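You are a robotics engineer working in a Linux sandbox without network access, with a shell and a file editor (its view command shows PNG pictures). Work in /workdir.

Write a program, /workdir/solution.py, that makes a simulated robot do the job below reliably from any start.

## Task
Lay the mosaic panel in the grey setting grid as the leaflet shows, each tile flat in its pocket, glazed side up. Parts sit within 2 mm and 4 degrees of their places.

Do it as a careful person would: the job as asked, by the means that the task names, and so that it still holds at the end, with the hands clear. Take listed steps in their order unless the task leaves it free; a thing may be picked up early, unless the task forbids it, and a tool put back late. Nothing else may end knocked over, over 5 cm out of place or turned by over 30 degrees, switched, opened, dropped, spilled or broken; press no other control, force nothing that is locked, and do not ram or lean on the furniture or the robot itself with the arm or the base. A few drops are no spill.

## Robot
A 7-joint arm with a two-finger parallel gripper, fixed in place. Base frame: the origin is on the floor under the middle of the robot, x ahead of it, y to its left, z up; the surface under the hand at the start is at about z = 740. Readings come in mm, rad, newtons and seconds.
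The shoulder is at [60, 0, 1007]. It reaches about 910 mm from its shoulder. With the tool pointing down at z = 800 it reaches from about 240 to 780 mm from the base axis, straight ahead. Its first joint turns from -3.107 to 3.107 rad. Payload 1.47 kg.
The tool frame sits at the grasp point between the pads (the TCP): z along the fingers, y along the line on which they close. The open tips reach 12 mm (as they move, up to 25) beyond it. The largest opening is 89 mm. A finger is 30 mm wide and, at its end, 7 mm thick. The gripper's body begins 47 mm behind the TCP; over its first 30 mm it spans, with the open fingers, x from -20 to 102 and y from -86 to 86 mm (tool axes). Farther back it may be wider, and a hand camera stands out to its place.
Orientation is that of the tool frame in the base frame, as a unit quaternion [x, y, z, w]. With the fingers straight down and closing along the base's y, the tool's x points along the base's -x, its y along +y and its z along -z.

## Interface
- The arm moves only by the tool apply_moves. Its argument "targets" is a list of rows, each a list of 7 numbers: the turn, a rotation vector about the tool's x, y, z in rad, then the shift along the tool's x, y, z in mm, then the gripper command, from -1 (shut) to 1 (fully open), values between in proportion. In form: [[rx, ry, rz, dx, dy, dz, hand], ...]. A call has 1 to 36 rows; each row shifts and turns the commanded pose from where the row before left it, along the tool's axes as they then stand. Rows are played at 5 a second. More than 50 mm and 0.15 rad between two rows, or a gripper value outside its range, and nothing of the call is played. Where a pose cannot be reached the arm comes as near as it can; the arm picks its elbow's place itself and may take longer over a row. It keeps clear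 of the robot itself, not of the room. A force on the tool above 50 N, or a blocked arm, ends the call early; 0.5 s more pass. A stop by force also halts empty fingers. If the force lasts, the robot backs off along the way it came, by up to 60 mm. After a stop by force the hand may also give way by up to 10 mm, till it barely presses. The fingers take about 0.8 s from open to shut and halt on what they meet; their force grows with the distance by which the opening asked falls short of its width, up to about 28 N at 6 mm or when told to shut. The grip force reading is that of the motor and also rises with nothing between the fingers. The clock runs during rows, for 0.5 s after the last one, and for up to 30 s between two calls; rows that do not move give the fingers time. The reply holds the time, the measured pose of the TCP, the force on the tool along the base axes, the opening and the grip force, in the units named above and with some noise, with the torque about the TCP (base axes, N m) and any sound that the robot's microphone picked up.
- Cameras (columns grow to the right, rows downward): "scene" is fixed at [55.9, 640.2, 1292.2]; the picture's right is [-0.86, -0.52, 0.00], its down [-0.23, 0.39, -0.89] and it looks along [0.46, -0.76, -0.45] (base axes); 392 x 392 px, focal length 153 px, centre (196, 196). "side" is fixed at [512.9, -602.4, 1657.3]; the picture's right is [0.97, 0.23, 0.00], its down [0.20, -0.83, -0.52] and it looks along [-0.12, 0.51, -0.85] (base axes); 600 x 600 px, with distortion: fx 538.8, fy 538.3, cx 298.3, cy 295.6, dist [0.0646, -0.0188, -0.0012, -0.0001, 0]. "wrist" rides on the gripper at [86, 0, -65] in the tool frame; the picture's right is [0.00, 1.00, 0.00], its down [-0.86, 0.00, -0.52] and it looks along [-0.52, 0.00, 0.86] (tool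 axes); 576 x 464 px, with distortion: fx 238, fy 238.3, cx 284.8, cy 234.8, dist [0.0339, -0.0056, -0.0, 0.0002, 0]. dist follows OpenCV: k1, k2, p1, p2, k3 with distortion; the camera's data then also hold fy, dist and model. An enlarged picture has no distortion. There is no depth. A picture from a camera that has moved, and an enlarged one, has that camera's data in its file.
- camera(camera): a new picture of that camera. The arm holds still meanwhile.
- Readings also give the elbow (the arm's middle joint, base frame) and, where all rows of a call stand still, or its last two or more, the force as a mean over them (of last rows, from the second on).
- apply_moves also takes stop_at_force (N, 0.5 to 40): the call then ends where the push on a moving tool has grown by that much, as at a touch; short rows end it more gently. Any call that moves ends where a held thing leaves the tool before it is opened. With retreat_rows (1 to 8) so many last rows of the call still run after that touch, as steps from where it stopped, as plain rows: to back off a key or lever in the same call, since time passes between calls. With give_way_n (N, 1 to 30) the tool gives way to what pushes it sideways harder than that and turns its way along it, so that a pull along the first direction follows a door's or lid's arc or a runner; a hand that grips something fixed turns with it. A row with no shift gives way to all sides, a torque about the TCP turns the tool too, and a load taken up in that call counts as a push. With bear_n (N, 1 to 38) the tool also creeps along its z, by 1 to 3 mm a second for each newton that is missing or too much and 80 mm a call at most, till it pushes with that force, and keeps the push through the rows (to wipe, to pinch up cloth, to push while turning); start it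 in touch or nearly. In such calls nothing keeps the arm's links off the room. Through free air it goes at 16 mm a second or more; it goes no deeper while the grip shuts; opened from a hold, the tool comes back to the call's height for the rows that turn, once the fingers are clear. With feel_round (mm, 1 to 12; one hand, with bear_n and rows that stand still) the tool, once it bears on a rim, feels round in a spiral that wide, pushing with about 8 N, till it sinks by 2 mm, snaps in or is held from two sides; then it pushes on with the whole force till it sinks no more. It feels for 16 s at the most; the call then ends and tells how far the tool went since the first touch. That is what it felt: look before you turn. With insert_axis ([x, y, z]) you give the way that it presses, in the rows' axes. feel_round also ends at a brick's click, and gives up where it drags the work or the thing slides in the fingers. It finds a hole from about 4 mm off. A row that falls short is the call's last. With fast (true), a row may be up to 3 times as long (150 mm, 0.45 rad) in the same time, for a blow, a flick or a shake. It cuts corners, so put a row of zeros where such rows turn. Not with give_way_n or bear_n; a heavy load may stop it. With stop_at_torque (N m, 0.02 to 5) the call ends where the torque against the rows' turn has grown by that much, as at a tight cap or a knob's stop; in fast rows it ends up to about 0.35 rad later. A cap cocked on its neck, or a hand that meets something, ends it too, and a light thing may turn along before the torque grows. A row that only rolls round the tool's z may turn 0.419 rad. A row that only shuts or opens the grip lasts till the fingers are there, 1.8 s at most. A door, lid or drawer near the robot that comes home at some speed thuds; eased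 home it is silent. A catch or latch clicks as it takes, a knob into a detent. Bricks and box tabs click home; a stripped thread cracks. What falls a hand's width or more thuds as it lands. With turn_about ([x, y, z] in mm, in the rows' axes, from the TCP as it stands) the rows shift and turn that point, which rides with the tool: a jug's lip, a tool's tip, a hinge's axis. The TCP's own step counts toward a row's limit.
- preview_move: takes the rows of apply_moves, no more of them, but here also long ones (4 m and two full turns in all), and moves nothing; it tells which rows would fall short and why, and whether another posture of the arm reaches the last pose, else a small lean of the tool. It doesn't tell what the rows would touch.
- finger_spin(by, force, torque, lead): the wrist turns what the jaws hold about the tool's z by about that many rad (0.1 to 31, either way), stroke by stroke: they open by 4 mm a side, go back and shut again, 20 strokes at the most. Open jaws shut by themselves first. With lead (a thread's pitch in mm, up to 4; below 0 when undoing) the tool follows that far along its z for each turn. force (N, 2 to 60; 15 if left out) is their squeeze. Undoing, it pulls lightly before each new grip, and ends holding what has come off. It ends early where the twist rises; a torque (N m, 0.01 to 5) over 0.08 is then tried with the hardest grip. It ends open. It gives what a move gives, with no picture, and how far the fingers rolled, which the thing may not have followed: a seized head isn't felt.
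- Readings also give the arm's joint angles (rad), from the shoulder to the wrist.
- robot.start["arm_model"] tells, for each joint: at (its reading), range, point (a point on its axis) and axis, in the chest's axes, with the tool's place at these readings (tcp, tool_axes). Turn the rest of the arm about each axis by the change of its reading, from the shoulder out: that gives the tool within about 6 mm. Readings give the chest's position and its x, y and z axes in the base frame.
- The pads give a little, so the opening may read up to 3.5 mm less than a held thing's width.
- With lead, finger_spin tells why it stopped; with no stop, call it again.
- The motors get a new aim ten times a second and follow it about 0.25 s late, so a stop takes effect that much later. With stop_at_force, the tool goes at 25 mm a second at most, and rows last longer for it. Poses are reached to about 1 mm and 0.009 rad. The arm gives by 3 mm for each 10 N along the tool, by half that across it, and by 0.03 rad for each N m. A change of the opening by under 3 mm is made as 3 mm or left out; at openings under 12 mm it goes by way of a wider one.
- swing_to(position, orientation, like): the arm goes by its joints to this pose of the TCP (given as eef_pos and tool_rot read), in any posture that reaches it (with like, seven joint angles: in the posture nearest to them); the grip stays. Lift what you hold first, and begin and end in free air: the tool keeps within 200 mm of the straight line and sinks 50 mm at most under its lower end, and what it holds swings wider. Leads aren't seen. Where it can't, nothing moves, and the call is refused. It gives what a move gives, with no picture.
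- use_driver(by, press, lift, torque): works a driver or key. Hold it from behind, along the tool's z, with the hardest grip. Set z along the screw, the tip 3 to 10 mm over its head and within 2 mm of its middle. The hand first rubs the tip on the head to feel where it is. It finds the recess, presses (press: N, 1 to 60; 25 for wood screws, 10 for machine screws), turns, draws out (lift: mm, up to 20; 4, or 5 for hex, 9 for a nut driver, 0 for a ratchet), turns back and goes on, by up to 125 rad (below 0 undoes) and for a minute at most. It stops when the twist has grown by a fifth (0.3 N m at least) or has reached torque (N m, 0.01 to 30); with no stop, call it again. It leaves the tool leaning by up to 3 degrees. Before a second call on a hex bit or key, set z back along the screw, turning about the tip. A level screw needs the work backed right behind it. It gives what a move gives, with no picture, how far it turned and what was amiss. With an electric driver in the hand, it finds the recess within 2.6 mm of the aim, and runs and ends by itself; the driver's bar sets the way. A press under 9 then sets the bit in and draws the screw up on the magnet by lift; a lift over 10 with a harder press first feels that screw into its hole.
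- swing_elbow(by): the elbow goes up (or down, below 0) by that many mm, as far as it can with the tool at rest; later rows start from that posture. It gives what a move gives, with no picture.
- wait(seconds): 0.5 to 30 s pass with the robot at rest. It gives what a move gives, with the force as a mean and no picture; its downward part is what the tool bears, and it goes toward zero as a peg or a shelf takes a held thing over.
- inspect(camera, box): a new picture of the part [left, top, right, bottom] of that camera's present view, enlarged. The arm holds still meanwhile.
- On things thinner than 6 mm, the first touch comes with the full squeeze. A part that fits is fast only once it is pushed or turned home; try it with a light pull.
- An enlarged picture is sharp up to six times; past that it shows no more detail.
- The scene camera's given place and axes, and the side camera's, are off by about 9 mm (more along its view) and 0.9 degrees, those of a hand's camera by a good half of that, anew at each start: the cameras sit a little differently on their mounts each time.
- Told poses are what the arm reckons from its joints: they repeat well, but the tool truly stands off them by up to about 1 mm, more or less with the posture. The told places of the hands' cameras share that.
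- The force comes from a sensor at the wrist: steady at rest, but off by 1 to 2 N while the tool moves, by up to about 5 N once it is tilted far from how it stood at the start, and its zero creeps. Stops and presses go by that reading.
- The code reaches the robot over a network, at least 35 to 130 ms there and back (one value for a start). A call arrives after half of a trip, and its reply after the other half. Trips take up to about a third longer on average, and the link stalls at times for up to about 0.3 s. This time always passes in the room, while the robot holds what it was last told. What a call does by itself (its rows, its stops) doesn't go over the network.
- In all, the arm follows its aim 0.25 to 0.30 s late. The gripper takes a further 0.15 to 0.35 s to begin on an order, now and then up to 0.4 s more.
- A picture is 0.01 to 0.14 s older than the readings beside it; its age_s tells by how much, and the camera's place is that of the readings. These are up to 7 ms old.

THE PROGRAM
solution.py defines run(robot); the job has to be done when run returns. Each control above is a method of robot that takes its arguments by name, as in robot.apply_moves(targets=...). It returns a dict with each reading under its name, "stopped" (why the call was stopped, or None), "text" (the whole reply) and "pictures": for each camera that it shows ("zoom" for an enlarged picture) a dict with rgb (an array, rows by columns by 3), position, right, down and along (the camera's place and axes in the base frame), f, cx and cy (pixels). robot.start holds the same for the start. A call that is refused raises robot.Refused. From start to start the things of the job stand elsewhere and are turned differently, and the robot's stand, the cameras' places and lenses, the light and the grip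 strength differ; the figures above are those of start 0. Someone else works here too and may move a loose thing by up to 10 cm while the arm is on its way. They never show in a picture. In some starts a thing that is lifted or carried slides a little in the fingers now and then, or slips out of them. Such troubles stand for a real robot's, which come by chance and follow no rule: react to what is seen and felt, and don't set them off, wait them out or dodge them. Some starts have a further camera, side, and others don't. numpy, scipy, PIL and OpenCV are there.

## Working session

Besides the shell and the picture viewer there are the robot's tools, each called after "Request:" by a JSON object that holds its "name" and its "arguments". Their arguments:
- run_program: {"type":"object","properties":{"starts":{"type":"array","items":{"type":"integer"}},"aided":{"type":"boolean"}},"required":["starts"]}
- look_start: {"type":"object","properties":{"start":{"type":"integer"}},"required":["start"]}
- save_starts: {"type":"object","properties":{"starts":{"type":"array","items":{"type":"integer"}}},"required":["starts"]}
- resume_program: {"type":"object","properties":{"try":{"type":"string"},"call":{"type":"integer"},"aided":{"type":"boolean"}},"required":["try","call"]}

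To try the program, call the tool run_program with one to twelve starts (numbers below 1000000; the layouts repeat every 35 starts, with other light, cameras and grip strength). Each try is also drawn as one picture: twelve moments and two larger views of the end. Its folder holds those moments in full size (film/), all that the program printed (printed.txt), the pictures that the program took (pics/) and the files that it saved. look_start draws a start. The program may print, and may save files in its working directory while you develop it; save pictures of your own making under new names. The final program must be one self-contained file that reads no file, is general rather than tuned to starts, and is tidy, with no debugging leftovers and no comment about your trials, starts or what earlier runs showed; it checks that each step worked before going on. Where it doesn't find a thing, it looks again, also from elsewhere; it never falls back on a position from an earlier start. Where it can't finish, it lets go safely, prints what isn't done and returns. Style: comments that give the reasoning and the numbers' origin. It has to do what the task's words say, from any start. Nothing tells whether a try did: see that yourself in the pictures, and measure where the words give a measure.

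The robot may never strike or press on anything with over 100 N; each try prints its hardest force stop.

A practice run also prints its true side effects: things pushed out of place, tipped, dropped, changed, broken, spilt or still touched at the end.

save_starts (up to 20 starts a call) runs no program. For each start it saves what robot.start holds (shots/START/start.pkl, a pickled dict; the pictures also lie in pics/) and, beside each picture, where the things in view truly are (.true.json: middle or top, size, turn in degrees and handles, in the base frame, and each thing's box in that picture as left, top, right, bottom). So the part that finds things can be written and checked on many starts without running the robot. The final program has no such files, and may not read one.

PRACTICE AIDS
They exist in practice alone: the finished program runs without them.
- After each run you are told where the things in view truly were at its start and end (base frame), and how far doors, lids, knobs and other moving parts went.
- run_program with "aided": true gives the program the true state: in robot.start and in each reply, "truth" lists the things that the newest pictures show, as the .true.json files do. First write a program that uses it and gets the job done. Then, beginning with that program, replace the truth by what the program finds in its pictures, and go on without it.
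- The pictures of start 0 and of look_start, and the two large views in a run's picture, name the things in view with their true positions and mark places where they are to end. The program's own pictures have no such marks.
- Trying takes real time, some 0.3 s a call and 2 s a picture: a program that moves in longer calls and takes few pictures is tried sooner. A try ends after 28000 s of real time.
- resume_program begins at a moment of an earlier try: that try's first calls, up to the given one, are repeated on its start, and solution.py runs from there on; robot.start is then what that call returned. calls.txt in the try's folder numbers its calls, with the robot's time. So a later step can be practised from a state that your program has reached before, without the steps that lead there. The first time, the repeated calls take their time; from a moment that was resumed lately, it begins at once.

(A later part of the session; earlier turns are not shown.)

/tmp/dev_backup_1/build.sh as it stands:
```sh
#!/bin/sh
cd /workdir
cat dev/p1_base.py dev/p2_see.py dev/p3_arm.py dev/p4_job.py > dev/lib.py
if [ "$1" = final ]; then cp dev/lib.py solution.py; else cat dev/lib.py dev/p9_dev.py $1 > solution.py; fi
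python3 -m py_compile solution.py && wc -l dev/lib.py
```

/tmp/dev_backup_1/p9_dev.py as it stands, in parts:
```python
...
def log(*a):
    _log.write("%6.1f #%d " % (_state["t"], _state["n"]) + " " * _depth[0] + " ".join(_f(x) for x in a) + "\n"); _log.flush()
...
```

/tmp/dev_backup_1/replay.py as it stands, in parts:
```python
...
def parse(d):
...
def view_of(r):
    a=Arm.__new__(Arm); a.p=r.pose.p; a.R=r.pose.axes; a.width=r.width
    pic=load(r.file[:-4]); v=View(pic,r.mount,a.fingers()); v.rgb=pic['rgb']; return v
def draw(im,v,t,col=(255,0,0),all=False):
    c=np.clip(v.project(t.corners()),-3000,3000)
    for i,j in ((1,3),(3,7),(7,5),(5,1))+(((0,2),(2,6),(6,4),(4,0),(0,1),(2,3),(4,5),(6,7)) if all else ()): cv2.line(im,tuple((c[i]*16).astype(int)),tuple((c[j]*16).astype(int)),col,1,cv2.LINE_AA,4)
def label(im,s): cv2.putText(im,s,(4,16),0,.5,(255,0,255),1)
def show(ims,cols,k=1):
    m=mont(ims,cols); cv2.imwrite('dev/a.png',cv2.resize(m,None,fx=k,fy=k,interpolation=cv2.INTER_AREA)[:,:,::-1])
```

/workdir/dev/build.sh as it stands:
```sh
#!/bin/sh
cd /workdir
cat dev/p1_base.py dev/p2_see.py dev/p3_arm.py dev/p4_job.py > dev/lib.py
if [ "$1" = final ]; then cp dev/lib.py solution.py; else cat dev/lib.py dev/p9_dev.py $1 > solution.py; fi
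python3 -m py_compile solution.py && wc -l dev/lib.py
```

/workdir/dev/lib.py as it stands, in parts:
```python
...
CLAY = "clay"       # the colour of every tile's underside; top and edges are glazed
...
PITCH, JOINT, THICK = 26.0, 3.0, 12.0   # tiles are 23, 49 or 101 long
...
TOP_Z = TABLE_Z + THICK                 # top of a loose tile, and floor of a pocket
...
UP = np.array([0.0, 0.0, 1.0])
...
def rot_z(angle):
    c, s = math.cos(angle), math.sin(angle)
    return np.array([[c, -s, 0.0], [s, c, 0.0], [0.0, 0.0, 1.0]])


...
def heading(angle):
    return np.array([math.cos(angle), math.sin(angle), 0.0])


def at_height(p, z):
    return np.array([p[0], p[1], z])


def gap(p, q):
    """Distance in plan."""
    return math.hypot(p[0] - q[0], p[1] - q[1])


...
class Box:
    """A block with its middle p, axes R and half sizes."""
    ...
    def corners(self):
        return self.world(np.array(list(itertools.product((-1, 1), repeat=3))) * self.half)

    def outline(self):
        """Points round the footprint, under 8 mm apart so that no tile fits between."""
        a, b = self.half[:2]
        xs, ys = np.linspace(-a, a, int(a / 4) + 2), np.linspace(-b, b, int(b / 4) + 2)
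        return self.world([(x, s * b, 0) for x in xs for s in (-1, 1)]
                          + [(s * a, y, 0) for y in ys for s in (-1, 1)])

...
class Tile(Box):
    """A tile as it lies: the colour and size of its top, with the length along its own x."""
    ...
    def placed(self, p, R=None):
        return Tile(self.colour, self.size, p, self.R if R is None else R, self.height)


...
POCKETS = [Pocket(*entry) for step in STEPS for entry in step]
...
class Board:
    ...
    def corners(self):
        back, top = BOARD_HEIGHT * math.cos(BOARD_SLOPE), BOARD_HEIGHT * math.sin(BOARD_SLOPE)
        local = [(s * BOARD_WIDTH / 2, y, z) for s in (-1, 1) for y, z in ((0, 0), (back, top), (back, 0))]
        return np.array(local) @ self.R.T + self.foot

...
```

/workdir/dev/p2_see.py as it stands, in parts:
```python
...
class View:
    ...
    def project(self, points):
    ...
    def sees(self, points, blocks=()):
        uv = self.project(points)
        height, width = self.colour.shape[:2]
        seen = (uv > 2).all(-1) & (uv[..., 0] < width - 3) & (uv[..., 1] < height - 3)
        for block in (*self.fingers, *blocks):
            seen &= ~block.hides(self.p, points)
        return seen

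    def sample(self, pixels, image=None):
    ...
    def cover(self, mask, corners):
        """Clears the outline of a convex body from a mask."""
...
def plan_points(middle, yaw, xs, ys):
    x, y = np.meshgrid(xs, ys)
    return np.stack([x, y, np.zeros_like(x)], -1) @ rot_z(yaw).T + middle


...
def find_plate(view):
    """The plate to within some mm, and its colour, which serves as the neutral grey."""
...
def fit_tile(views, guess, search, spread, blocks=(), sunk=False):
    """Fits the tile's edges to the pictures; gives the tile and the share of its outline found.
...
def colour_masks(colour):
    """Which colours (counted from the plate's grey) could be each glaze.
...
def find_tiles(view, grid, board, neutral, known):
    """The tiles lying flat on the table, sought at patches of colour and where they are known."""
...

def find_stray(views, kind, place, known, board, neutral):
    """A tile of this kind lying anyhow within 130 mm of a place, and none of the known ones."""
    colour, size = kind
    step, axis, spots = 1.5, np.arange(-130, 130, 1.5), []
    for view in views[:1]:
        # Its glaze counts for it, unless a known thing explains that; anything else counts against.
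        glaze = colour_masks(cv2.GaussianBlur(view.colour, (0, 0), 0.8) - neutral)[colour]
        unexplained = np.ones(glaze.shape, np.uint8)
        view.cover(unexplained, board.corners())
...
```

View /workdir/dev/a.png

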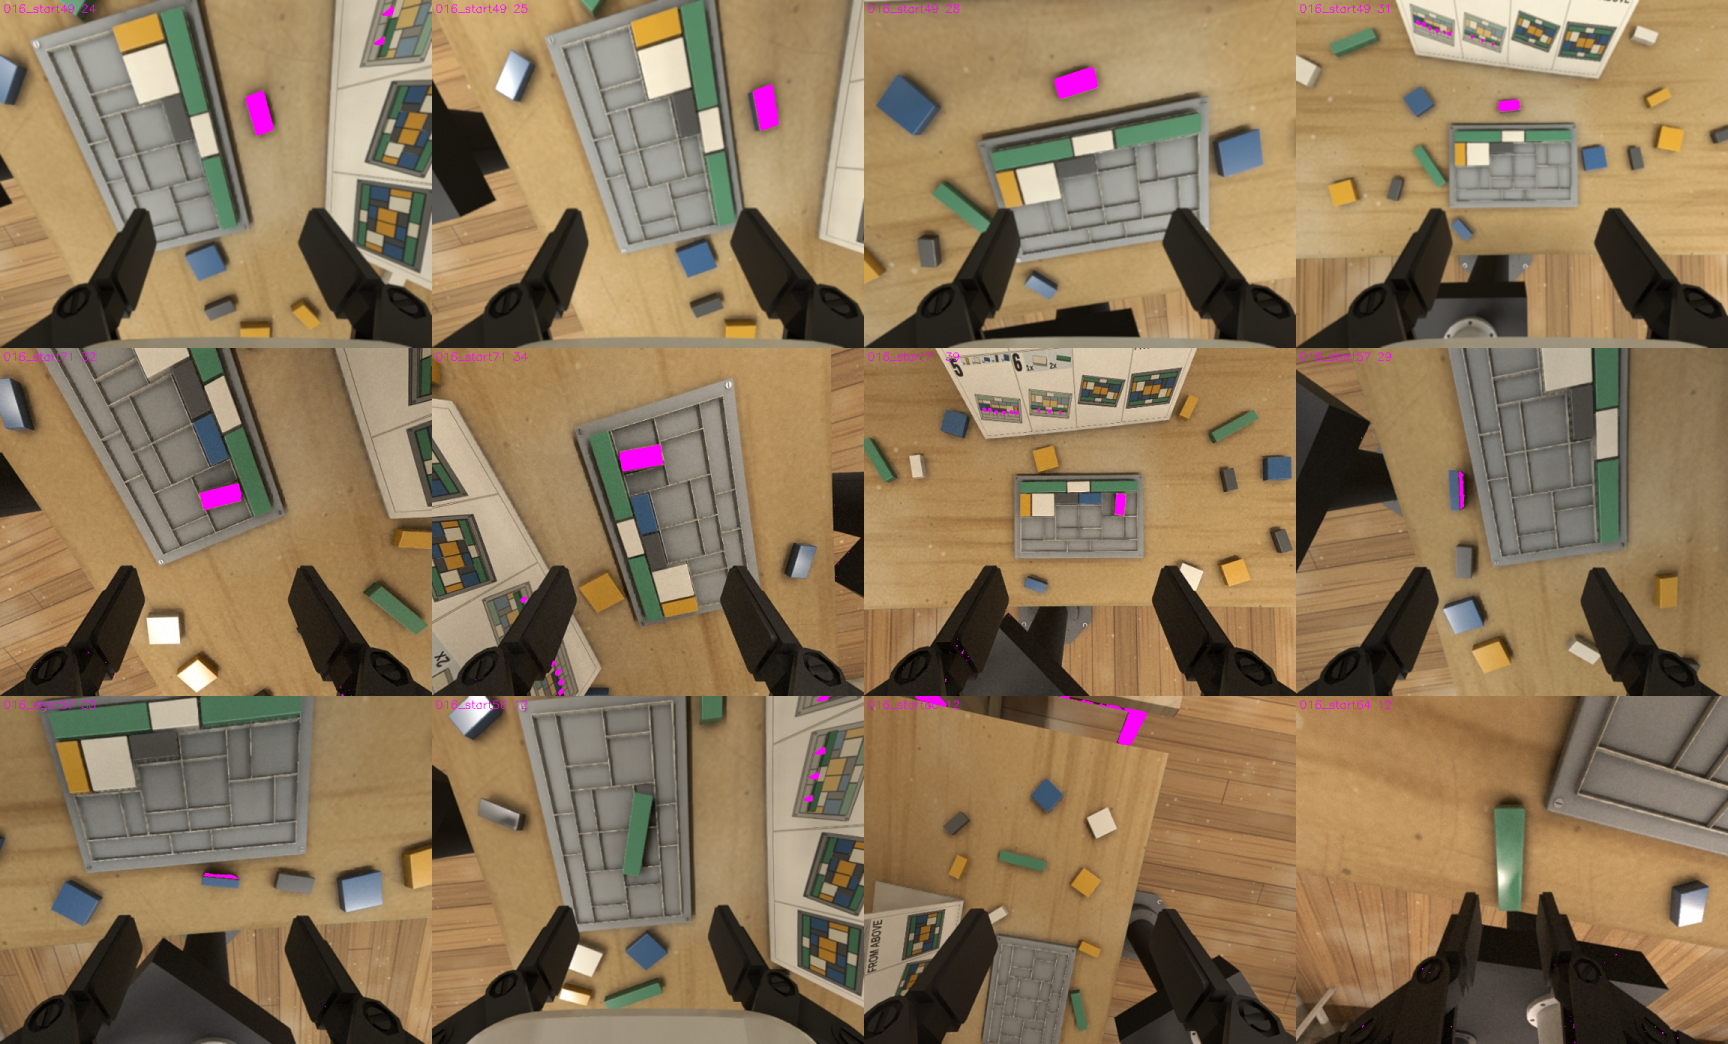

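```bash
cd /workdir; python3 - <<'EOF'
p='dev/p2_see.py'; s=open(p).read()
i=s.index('def find_stray(')
s=s[:i]+'''def stray_guesses(view, shape, place, known, board, neutral):
    """Up to six places, within 130 mm of one, where a top like the shape's shows; each with a score."""
    # Its colour counts for it, unless a known thing explains that; any other counts against.
    fitting = colour_masks(cv2.GaussianBlur(view.colour, (0, 0), 0.8) - neutral)[shape.colour]
    unexplained = np.ones(fitting.shape, np.uint8)
    view.cover(unexplained, board.corners())
    for tile in known:
        if tile.colour == shape.colour:
            view.cover(unexplained, Box(tile.p, tile.R, tile.half + 1).corners())
    evidence = np.where(fitting, unexplained, -0.5).astype(np.float32)
    step, axis, spots = 1.5, np.arange(-130, 130, 1.5), []
    for yaw in np.arange(0, math.pi, math.pi / 36):
        points = plan_points(at_height(place, TOP_Z + shape.height), yaw, axis, axis)
        plan = view.sample(view.project(points), evidence) * view.sees(points)
        score = cv2.blur(plan, [int(side / step) for side in shape.size], borderType=cv2.BORDER_CONSTANT)
        tops = (score == maximum_filter(score, 15)) & (score > 0.2)
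        spots += [(value, point - UP * shape.height / 2, yaw) for value, point in zip(score[tops], points[tops])]
    guesses = []
    for value, point, yaw in sorted(spots, key=lambda spot: -spot[0]):
        if len(guesses) < 6 and all(gap(point, guess.p) > 10 for _, guess in guesses):
            guesses.append((value, shape.placed(point, rot_z(yaw))))
    return guesses


def find_stray(views, kind, place, known, board, neutral):
    """A tile of this kind that lies or stands anyhow near a place, and is none of the known ones."""
    colour, (length, width) = kind
    best = (0.0, None)
    for top, size, height in sorted({(colour, (length, width), THICK), (CLAY, (length, width), THICK),
                                     (colour, (length, THICK), width), (colour, (width, THICK), length)}):
        for value, guess in stray_guesses(views[0], Tile(top, size, place, None, height), place, known, board, neutral):
            # Shadows pass for grey, but have no sharp outline.  It may rest on the table or on laid tiles.
            tilt = 0.15 if height == THICK else 0.02
            tile, share = fit_tile(views, guess, {0: (8, 1), 1: (8, 1), 2: (12, 2), 5: (0.12, 0.03)},
                                   (4, 4, 8, tilt, tilt, 0.1))
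            if DEBUG: print('   ',top,size,height,tile.p.round(1),'yaw %.2f tilt %.2f value %.2f share %.2f'%(tile.yaw,tile.tilt,value,share))
            if share > 0.55 and value + share > best[0]:
                best = (value + share, tile)
    return best[1]
DEBUG=True
'''
open(p,'w').write(s)
EOF
dev/build.sh >/dev/null; cat > dev/t13.py <<'EOF'
import sys,time; sys.path.insert(0,'dev')
from replay import *
import lib
# replays every stray search of the given runs
ims=[]; lib.DEBUG='-v' in sys.argv
for spec in [a for a in sys.argv[1:] if a!='-v']:
    d,_,sel=spec.partition(':')
    recs=parse('runs/'+d); text=open('runs/'+d+'/log.txt').read()
    g,neutral=next(f for n in (1,2,3) for f in [find_plate(view_of(recs[n]))] if f)
    for m in re.finditer(r'STRAY \((V\d+(?:, V\d+)?)\) (.*)',text):
        ns=[int(x) for x in re.findall(r'\d+',m.group(1))]
        if sel and str(ns[0]) not in sel.split(','): continue
        r=recs[ns[0]]; views=[view_of(recs[n]) for n in ns]
        seated={x.strip() for x in re.findall(r'> seat (the .*?row \d)(?:(?!> seat).)*?< seat = True',text[:m.start()],re.S)}
        known=[p.tile(r.grid) for p in POCKETS if str(p) in seated]
        known+=[t for t in find_tiles(views[0],r.grid,r.board,neutral,[]) if t.colour!=CLAY]
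        place=r.pose.p+63*heading(r.pose.yaw); t0=time.time()
        t=find_stray(views,r.pocket.kind,place,known,r.board,neutral)
        print(d,ns,'old',m.group(2),'| new',t and '%s %s h%.0f %s y%.3f t%.3f'%(t.colour,t.size,t.height,t.p.round(1),t.yaw,t.tilt),'%.1fs'%(time.time()-t0))
        im=views[0].rgb.copy()
        if t: draw(im,views[0],t,all=True)
        u,v=views[0].project(t.p if t else place).astype(int); u=np.clip(u,90,486); v=np.clip(v,90,374)
        im=cv2.resize(im[v-90:v+90,u-90:u+90],None,fx=1.6,fy=1.6,interpolation=cv2.INTER_CUBIC); label(im,'%s %d'%(d[-7:],ns[0])); ims.append(im)
show(ims,6)
EOF
python3 dev/t13.py -v 016_start57:29,31,33 016_start49:24 016_start71:32,34
```

```text
    blue (23.0, 12.0) 49.0 [350.7 224.  776.1] yaw 2.14 tilt 0.01 value 0.51 share 0.66
    blue (23.0, 12.0) 49.0 [346.3 242.2 783.5] yaw 2.42 tilt 0.01 value 0.48 share 0.50
    blue (49.0, 12.0) 23.0 [336.9 221.7 751. ] yaw 2.16 tilt 0.01 value 0.51 share 1.00
016_start57 [29, 30] old None | new blue (49.0, 12.0) h23 [336.9 221.7 751. ] y2.165 t0.007 4.1s
    blue (23.0, 12.0) 49.0 [229.7 328.3 781.8] yaw 0.44 tilt 0.00 value 1.00 share 0.11
    blue (23.0, 12.0) 49.0 [237.4 345.2 779.6] yaw 1.84 tilt 0.01 value 1.00 share 0.30
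    blue (23.0, 12.0) 49.0 [342.  232.9 772.2] yaw 2.37 tilt 0.00 value 0.47 share 0.41
    blue (49.0, 12.0) 23.0 [337.6 222.4 751.9] yaw 2.17 tilt 0.01 value 0.51 share 1.00
016_start57 [31, 32] old None | new blue (49.0, 12.0) h23 [337.6 222.4 751.9] y2.171 t0.009 3.5s
    blue (23.0, 12.0) 49.0 [351.4 224.8 778.9] yaw 2.32 tilt 0.01 value 0.47 share 0.51
    blue (49.0, 12.0) 23.0 [337.2 222.4 750.9] yaw 2.17 tilt 0.01 value 0.50 share 1.00
016_start57 [33, 34] old None | new blue (49.0, 12.0) h23 [337.2 222.4 750.9] y2.170 t0.007 3.2s
    clay (49.0, 23.0) 12.0 [602.  -93.2 746. ] yaw 1.64 tilt 0.09 value 0.87 share 1.00
    clay (49.0, 23.0) 12.0 [589.5 -79.4 746.4] yaw 2.98 tilt 0.05 value 0.20 share 0.31
    clay (49.0, 23.0) 12.0 [611.4 -85.7 751.3] yaw 0.27 tilt 0.12 value 0.20 share 0.29
016_start49 [24, 25] old None | new clay (49.0, 23.0) h12 [602.  -93.2 746. ] y1.641 t0.093 3.2s
    clay (49.0, 23.0) 12.0 [550.2 212.6 760.9] yaw 0.62 tilt 0.10 value 0.91 share 0.98
    clay (49.0, 23.0) 12.0 [546.3 197.  756.7] yaw 1.77 tilt 0.01 value 0.25 share 0.27
    clay (49.0, 23.0) 12.0 [539.2 221.1 760.3] yaw 1.76 tilt 0.12 value 0.22 share 0.41
    grey (23.0, 12.0) 49.0 [544.5 240.7 773.1] yaw 2.33 tilt 0.02 value 1.00 share 0.48
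    grey (23.0, 12.0) 49.0 [540.6 291.8 776.7] yaw 2.33 tilt 0.01 value 0.38 share 0.42
    grey (23.0, 12.0) 49.0 [515.3 318.6 775.5] yaw 2.34 tilt 0.01 value 0.29 share 0.45
    grey (23.0, 12.0) 49.0 [569.1 251.3 767. ] yaw 2.39 tilt 0.00 value 0.24 share 0.30
    grey (23.0, 12.0) 49.0 [589.2 231.6 765.3] yaw 2.30 tilt 0.01 value 0.24 share 0.40
    grey (23.0, 12.0) 49.0 [559.3 260.9 767. ] yaw 2.36 tilt 0.01 value 0.23 share 0.36
    grey (49.0, 12.0) 23.0 [542.2 227.2 754.7] yaw 0.61 tilt 0.00 value 0.86 share 0.69
    grey (49.0, 12.0) 23.0 [534.3 239.  766.1] yaw 2.98 tilt 0.01 value 0.54 share 0.40
    grey (49.0, 12.0) 23.0 [552.4 233.1 760.5] yaw 2.58 tilt 0.00 value 0.43 share 0.44
    grey (49.0, 12.0) 23.0 [538.6 249.6 774.2] yaw 2.16 tilt 0.00 value 0.34 share 0.56
    grey (49.0, 12.0) 23.0 [521.  308.6 751.8] yaw 2.37 tilt 0.01 value 0.33 share 0.88
    grey (49.0, 12.0) 23.0 [542.6 287.5 751.2] yaw 2.35 tilt 0.00 value 0.32 share 0.45
    grey (49.0, 23.0) 12.0 [538.  230.  748.3] yaw 0.66 tilt 0.19 value 0.77 share 0.79
    grey (49.0, 23.0) 12.0 [534.4 243.5 755.4] yaw 1.82 tilt 0.19 value 0.42 share 0.46
    grey (49.0, 23.0) 12.0 [551.7 230.9 766.3] yaw 2.28 tilt 0.11 value 0.36 share 0.66
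016_start71 [32, 33] old T(grey 49x23 534.7 230.0 755.8 y0.765 t0.046) | new clay (49.0, 23.0) h12 [550.2 212.6 760.9] y0.620 t0.105 4.8s
    clay (49.0, 23.0) 12.0 [552.2 212.  761.8] yaw 0.67 tilt 0.11 value 0.92 share 1.00
    clay (49.0, 23.0) 12.0 [536.2 211.8 756.7] yaw 2.45 tilt 0.04 value 0.23 share 0.46
    clay (49.0, 23.0) 12.0 [551.5 197.4 755.9] yaw 2.03 tilt 0.02 value 0.21 share 0.40
    clay (49.0, 23.0) 12.0 [557.1 229.6 759.5] yaw 2.03 tilt 0.18 value 0.20 share 0.41
    grey (23.0, 12.0) 49.0 [545.  234.6 776.1] yaw 0.77 tilt 0.00 value 0.87 share 0.30
    grey (23.0, 12.0) 49.0 [537.9 283.5 768.7] yaw 2.37 tilt 0.03 value 0.36 share 0.34
    grey (23.0, 12.0) 49.0 [516.  310.8 768.3] yaw 2.36 tilt 0.00 value 0.32 share 0.32
    grey (23.0, 12.0) 49.0 [488.7 339.1 768.3] yaw 2.35 tilt 0.00 value 0.31 share 0.57
    grey (23.0, 12.0) 49.0 [505.5 318.8 773.6] yaw 2.31 tilt 0.03 value 0.28 share 0.34
    grey (23.0, 12.0) 49.0 [461.  368.3 761.8] yaw 2.86 tilt 0.02 value 0.27 share 0.37
    grey (49.0, 12.0) 23.0 [541.  228.4 753.7] yaw 0.75 tilt 0.01 value 0.77 share 0.61
    grey (49.0, 12.0) 23.0 [543.1 240.9 762.8] yaw 1.46 tilt 0.00 value 0.42 share 0.24
    grey (49.0, 12.0) 23.0 [553.9 235.6 761.9] yaw 2.37 tilt 0.00 value 0.30 share 0.50
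    grey (49.0, 12.0) 23.0 [497.5 350.3 771.9] yaw 2.34 tilt 0.01 value 0.30 share 0.43
    grey (49.0, 12.0) 23.0 [538.3 250.8 753.9] yaw 2.21 tilt 0.01 value 0.30 share 0.53
    grey (49.0, 12.0) 23.0 [520.8 309.2 751.7] yaw 2.37 tilt 0.02 value 0.30 share 0.88
    grey (49.0, 23.0) 12.0 [537.1 231.  748.1] yaw 0.78 tilt 0.17 value 0.41 share 0.85
    grey (49.0, 23.0) 12.0 [539.8 241.6 755.5] yaw 1.66 tilt 0.11 value 0.27 share 0.37
    grey (49.0, 23.0) 12.0 [537.  249.1 754.1] yaw 2.36 tilt 0.09 value 0.23 share 0.70
016_start71 [34, 35] old T(grey 49x23 536.9 231.4 752.4 y0.708 t0.125) | new clay (49.0, 23.0) h12 [552.2 212.  761.8] y0.670 t0.108 3.8s
```

```bash
cd /workdir; python3 - <<'EOF'
p='dev/p2_see.py'; s=open(p).read()
a=s.index("            # Shadows pass for grey, but have no sharp outline.  It may")
s=s[:a]+'''            # It may rest on the table or on laid tiles; flat, it may slope and be partly hidden.
            tilt, least = (0.15, 0.55) if height == THICK else (0.02, 0.85)
            tile, share = fit_tile(views, guess, {0: (8, 1), 1: (8, 1), 2: (12, 2), 5: (0.12, 0.03)},
                                   (4, 4, 8, tilt, tilt, 0.1))
            if DEBUG: print('   ',top,size,height,tile.p.round(1),'yaw %.2f tilt %.2f value %.2f share %.2f'%(tile.yaw,tile.tilt,value,share))
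            # Shadows pass for grey, but have no sharp outline.
            if share > least and value + 2 * share > best[0]:
                best = (value + 2 * share, tile)
    return best[1]
DEBUG=False
'''
open(p,'w').write(s)
EOF
dev/build.sh >/dev/null; timeout 570 python3 dev/t13.py 016_start49:60 016_start51 016_start56 016_start57:22 016_start59 016_start60 016_start61 016_start63 016_start64 016_start65 016_start74 2>&1 | cut -c1-200
```

```text
016_start51 [24, 25] old T(blue 49x23 622.5 -48.3 768.5 y1.532 t0.035) | new blue (49.0, 12.0) h23 [627.4 -48.6 763.2] y1.526 t0.041 3.8s
016_start51 [60, 61] old T(white 49x23 498.9 -73.4 762.1 y1.356 t0.027) | new white (49.0, 23.0) h12 [498.9 -73.4 762.1] y1.356 t0.029 3.9s
016_start56 [12, 13] old T(green 101x23 422.8 338.3 762.9 y2.095 t0.037) | new green (101.0, 23.0) h12 [422.8 338.3 762.9] y2.095 t0.039 3.7s
016_start56 [37, 38] old T(yellow 49x49 294.6 540.7 758.5 y0.675 t0.023) | new yellow (49.0, 49.0) h12 [294.6 540.7 758.4] y0.675 t0.023 2.6s
016_start56 [54, 55] old T(white 49x49 413.3 292.7 770.8 y0.876 t0.020) | new white (49.0, 49.0) h12 [413.3 292.7 770.8] y0.876 t0.019 2.9s
016_start56 [62, 63] old T(yellow 49x23 454.4 219.2 758.5 y0.788 t0.035) | new yellow (49.0, 23.0) h12 [454.5 219.2 758.4] y0.788 t0.034 3.6s
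016_start57 [22, 23] old T(grey 49x23 395.4 373.5 764.7 y2.230 t0.186) | new grey (49.0, 23.0) h12 [395.4 373.6 764.5] y2.230 t0.180 4.1s
016_start59 [20, 21] old T(white 49x23 359.0 431.1 765.6 y2.405 t0.160) | new white (49.0, 23.0) h12 [359.  431.2 765.4] y2.405 t0.193 4.1s
016_start59 [62, 63] old T(white 49x23 480.2 268.9 767.2 y2.099 t0.084) | new white (49.0, 23.0) h12 [480.2 268.9 767.2] y2.099 t0.084 3.6s
016_start60 [35, 36] old T(blue 49x49 499.3 265.0 759.3 y2.316 t0.128) | new blue (49.0, 49.0) h12 [499.3 265.  759.3] y0.753 t0.128 2.5s
016_start60 [51, 52] old T(blue 49x23 328.6 356.3 770.0 y2.357 t0.075) | new blue (49.0, 23.0) h12 [328.6 356.  770.6] y2.358 t0.042 3.6s
016_start60 [64, 65] old T(white 49x49 480.9 184.2 754.4 y2.386 t0.304) | new white (49.0, 49.0) h12 [480.9 184.2 754.4] y2.387 t0.304 2.7s
016_start61 [20, 21] old T(yellow 49x23 407.7 338.0 762.3 y1.026 t0.029) | new yellow (49.0, 23.0) h12 [407.7 338.  762.3] y1.025 t0.025 3.6s
016_start61 [27, 28] old T(white 49x49 399.1 437.1 758.6 y0.796 t0.040) | new white (49.0, 49.0) h12 [399.1 437.1 758.5] y0.796 t0.036 2.7s
016_start61 [41, 42] old T(yellow 49x49 514.0 316.8 770.2 y2.099 t0.028) | new yellow (49.0, 49.0) h12 [513.9 316.8 770.4] y0.533 t0.004 2.8s
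016_start63 [52, 53] old T(green 101x23 233.8 404.0 760.1 y2.372 t0.056) | new green (101.0, 23.0) h12 [233.9 404.1 759.9] y2.371 t0.046 4.6s
016_start63 [58, 59] old T(green 101x23 304.6 382.5 769.7 y2.709 t0.050) | new green (101.0, 12.0) h23 [307.  388.  764.7] y2.707 t0.065 4.0s
016_start64 [34, 35] old T(yellow 49x49 477.9 0.6 770.7 y1.632 t0.030) | new yellow (49.0, 49.0) h12 [477.9   0.6 770.7] y1.632 t0.030 3.0s
016_start65 [29, 30] old T(blue 49x23 457.2 7.3 760.9 y1.620 t0.257) | new blue (49.0, 12.0) h23 [455.8   7.5 755.8] y1.591 t0.010 3.5s
016_start65 [45, 46] old T(blue 49x49 476.7 109.5 754.2 y1.676 t0.273) | new blue (49.0, 49.0) h12 [476.7 109.9 753.7] y0.086 t0.292 2.7s
016_start65 [59, 60] old T(white 49x49 434.4 -189.0 761.2 y0.175 t0.253) | new white (49.0, 49.0) h12 [ 434.4 -189.   761.2] y0.175 t0.253 3.0s
016_start65 [61, 62] old T(white 49x49 442.6 -204.9 754.8 y1.586 t0.320) | new white (49.0, 49.0) h12 [ 442.6 -205.1  753. ] y1.605 t0.240 2.7s
016_start65 [75, 76] old T(green 101x23 446.0 -170.0 768.5 y1.245 t0.052) | new green (101.0, 23.0) h12 [ 446.  -170.   768.5] y1.245 t0.051 3.9s
016_start74 [28, 29] old T(yellow 49x23 500.5 253.8 761.8 y1.068 t0.023) | new yellow (49.0, 23.0) h12 [500.5 253.9 762. ] y1.059 t0.007 3.7s
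016_start74 [59, 60] old T(grey 49x23 427.0 247.7 758.6 y2.368 t0.099) | new grey (49.0, 12.0) h23 [430.3 251.  753.2] y2.365 t0.041 4.2s
```

View /workdir/dev/a.png

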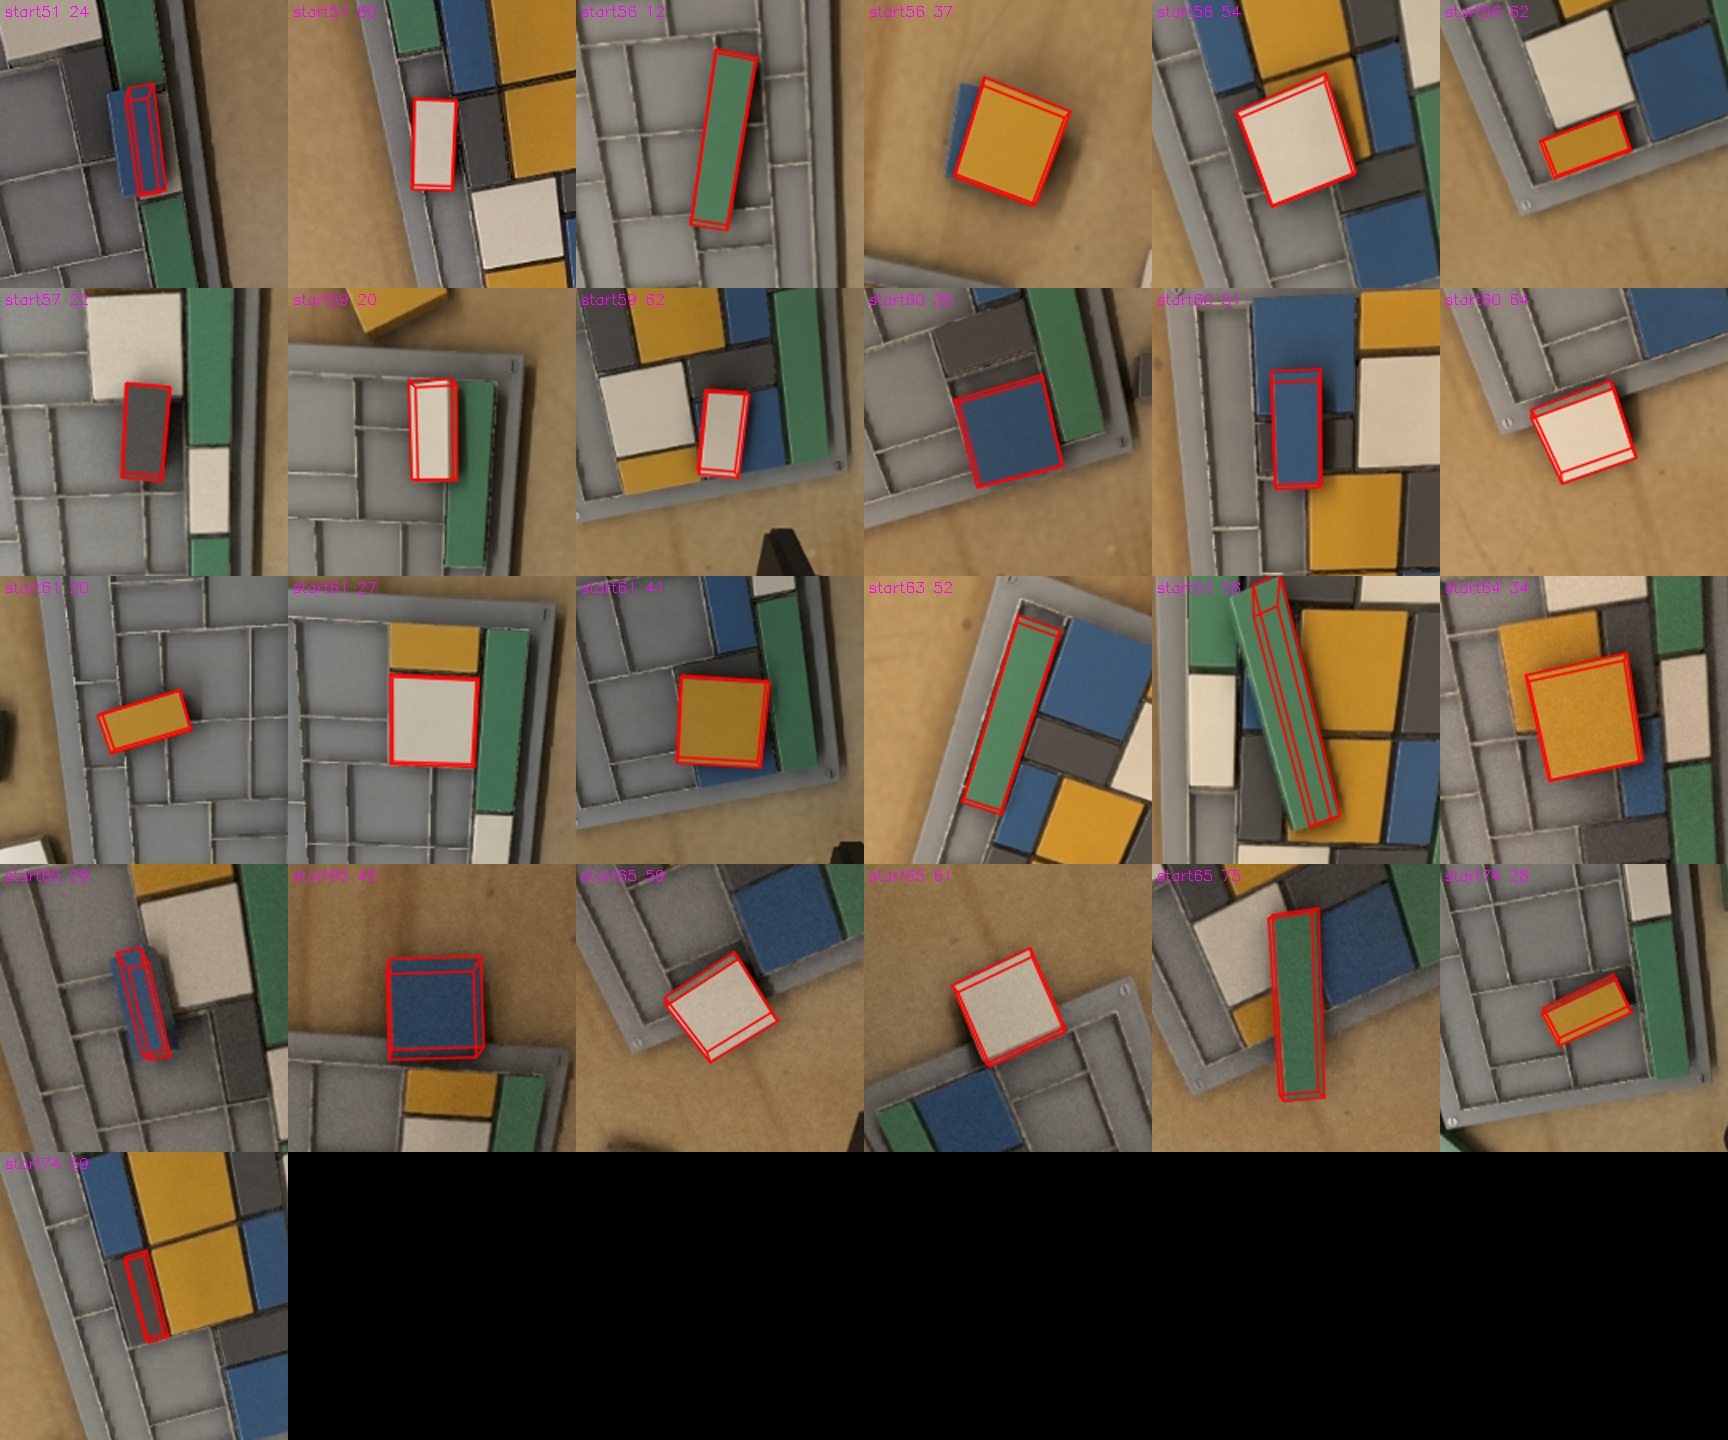

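```bash
cd /workdir; python3 - <<'EOF'
p='dev/p2_see.py'; s=open(p).read()
s=s.replace('''            # Shadows pass for grey, but have no sharp outline.
            if share > least and value + 2 * share > best[0]:
                best = (value + 2 * share, tile)
''','''            # Shadows pass for grey, but have no sharp outline; an edge would fit within any top.
            score = value * share * size[0] * size[1]
            if share > least and score > best[0]:
                best = (score, tile)
''')
open(p,'w').write(s)
EOF
dev/build.sh >/dev/null; timeout 570 python3 dev/t13.py -v 016_start51:24 016_start63:58 016_start65:29 016_start74:59 2>&1 | grep -v "share 0.[0-4]" | cut -c1-200;  python3 dev/t13.py 016_start57:22,29,31,33 016_start71:32,34 016_start59 016_start61| cut -c1-200
```

```text
    blue (23.0, 12.0) 49.0 [623.5 -67.3 783.9] yaw 0.03 tilt 0.02 value 0.85 share 0.53
    blue (49.0, 12.0) 23.0 [627.4 -48.6 763.2] yaw 1.53 tilt 0.04 value 1.00 share 1.00
    blue (49.0, 12.0) 23.0 [615.  -48.3 756.2] yaw 2.79 tilt 0.00 value 0.30 share 0.55
    blue (49.0, 23.0) 12.0 [622.5 -48.3 768.4] yaw 1.54 tilt 0.04 value 1.00 share 1.00
    blue (49.0, 23.0) 12.0 [619.3 -37.6 756.2] yaw 0.14 tilt 0.21 value 0.31 share 0.55
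    blue (49.0, 23.0) 12.0 [615.8 -35.5 760. ] yaw 0.20 tilt 0.26 value 0.29 share 0.55
    blue (49.0, 23.0) 12.0 [620.  -61.1 750.2] yaw 0.03 tilt 0.04 value 0.28 share 0.79
016_start51 [24, 25] old T(blue 49x23 622.5 -48.3 768.5 y1.532 t0.035) | new blue (49.0, 23.0) h12 [622.5 -48.3 768.4] y1.538 t0.040 4.4s
    green (23.0, 12.0) 101.0 [301.5 362.6 813.6] yaw 2.41 tilt 0.01 value 1.00 share 0.65
    green (101.0, 12.0) 23.0 [307.  388.  764.7] yaw 2.71 tilt 0.07 value 1.00 share 1.00
    green (101.0, 12.0) 23.0 [266.1 411.6 768.6] yaw 2.09 tilt 0.00 value 0.36 share 0.53
    green (101.0, 23.0) 12.0 [304.6 382.5 769.7] yaw 2.71 tilt 0.05 value 0.99 share 1.00
    green (101.0, 23.0) 12.0 [266.7 412.1 762.5] yaw 2.20 tilt 0.03 value 0.33 share 0.59
016_start63 [58, 59] old T(green 101x23 304.6 382.5 769.7 y2.709 t0.050) | new green (101.0, 23.0) h12 [304.6 382.5 769.7] y2.709 t0.050 3.9s
    blue (23.0, 12.0) 49.0 [455.8  -4.3 765.7] yaw 1.47 tilt 0.02 value 1.00 share 0.71
    blue (23.0, 12.0) 49.0 [455.   -4.2 768. ] yaw 1.31 tilt 0.01 value 1.00 share 0.50
    blue (49.0, 12.0) 23.0 [455.8   7.5 755.8] yaw 1.59 tilt 0.01 value 1.00 share 0.89
    blue (49.0, 12.0) 23.0 [441.9  -9.9 762.5] yaw 3.00 tilt 0.00 value 0.29 share 0.66
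    blue (49.0, 12.0) 23.0 [465.9 -10.8 759.9] yaw 3.11 tilt 0.00 value 0.27 share 0.65
    blue (49.0, 23.0) 12.0 [457.2   7.3 760.7] yaw 1.62 tilt 0.26 value 0.94 share 0.84
016_start65 [29, 30] old T(blue 49x23 457.2 7.3 760.9 y1.620 t0.257) | new blue (49.0, 23.0) h12 [457.2   7.3 760.7] y1.616 t0.263 4.0s
    grey (49.0, 12.0) 23.0 [430.3 251.  753.2] yaw 2.36 tilt 0.04 value 1.00 share 0.88
    grey (49.0, 12.0) 23.0 [483.  342.3 754.9] yaw 2.37 tilt 0.01 value 0.52 share 0.62
    grey (49.0, 12.0) 23.0 [412.6 242.9 754.8] yaw 0.75 tilt 0.01 value 0.51 share 0.57
    grey (49.0, 12.0) 23.0 [443.4 372.3 767. ] yaw 2.36 tilt 0.01 value 0.49 share 0.95
    grey (49.0, 23.0) 12.0 [424.7 248.1 761.3] yaw 2.35 tilt 0.12 value 1.00 share 0.75
    grey (49.0, 23.0) 12.0 [409.6 247.8 750. ] yaw 0.80 tilt 0.16 value 0.46 share 0.65
    grey (49.0, 23.0) 12.0 [453.2 388.9 747.4] yaw 2.41 tilt 0.06 value 0.27 share 0.61
    grey (49.0, 23.0) 12.0 [474.  372.4 763.8] yaw 2.41 tilt 0.09 value 0.20 share 0.54
016_start74 [59, 60] old T(grey 49x23 427.0 247.7 758.6 y2.368 t0.099) | new grey (49.0, 23.0) h12 [424.7 248.1 761.3] y2.350 t0.122 3.7s
016_start57 [22, 23] old T(grey 49x23 395.4 373.5 764.7 y2.230 t0.186) | new grey (49.0, 23.0) h12 [395.4 373.6 764.5] y2.230 t0.180 4.0s
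016_start57 [29, 30] old None | new blue (49.0, 12.0) h23 [336.9 221.7 751. ] y2.165 t0.007 3.4s
016_start57 [31, 32] old None | new blue (49.0, 12.0) h23 [337.6 222.4 751.9] y2.171 t0.009 3.5s
016_start57 [33, 34] old None | new blue (49.0, 12.0) h23 [337.2 222.4 750.9] y2.170 t0.007 3.3s
016_start71 [32, 33] old T(grey 49x23 534.7 230.0 755.8 y0.765 t0.046) | new clay (49.0, 23.0) h12 [550.2 212.6 760.9] y0.620 t0.105 4.2s
016_start71 [34, 35] old T(grey 49x23 536.9 231.4 752.4 y0.708 t0.125) | new clay (49.0, 23.0) h12 [552.2 212.  761.8] y0.670 t0.108 4.1s
016_start59 [20, 21] old T(white 49x23 359.0 431.1 765.6 y2.405 t0.160) | new white (49.0, 23.0) h12 [359.  431.2 765.4] y2.405 t0.193 3.9s
016_start59 [62, 63] old T(white 49x23 480.2 268.9 767.2 y2.099 t0.084) | new white (49.0, 23.0) h12 [480.2 268.9 767.2] y2.099 t0.084 3.6s
016_start61 [20, 21] old T(yellow 49x23 407.7 338.0 762.3 y1.026 t0.029) | new yellow (49.0, 23.0) h12 [407.7 338.  762.3] y1.025 t0.025 3.2s
016_start61 [27, 28] old T(white 49x49 399.1 437.1 758.6 y0.796 t0.040) | new white (49.0, 49.0) h12 [399.1 437.1 758.5] y0.796 t0.036 2.6s
016_start61 [41, 42] old T(yellow 49x49 514.0 316.8 770.2 y2.099 t0.028) | new yellow (49.0, 49.0) h12 [513.9 316.8 770.4] y0.533 t0.004 2.5s
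```

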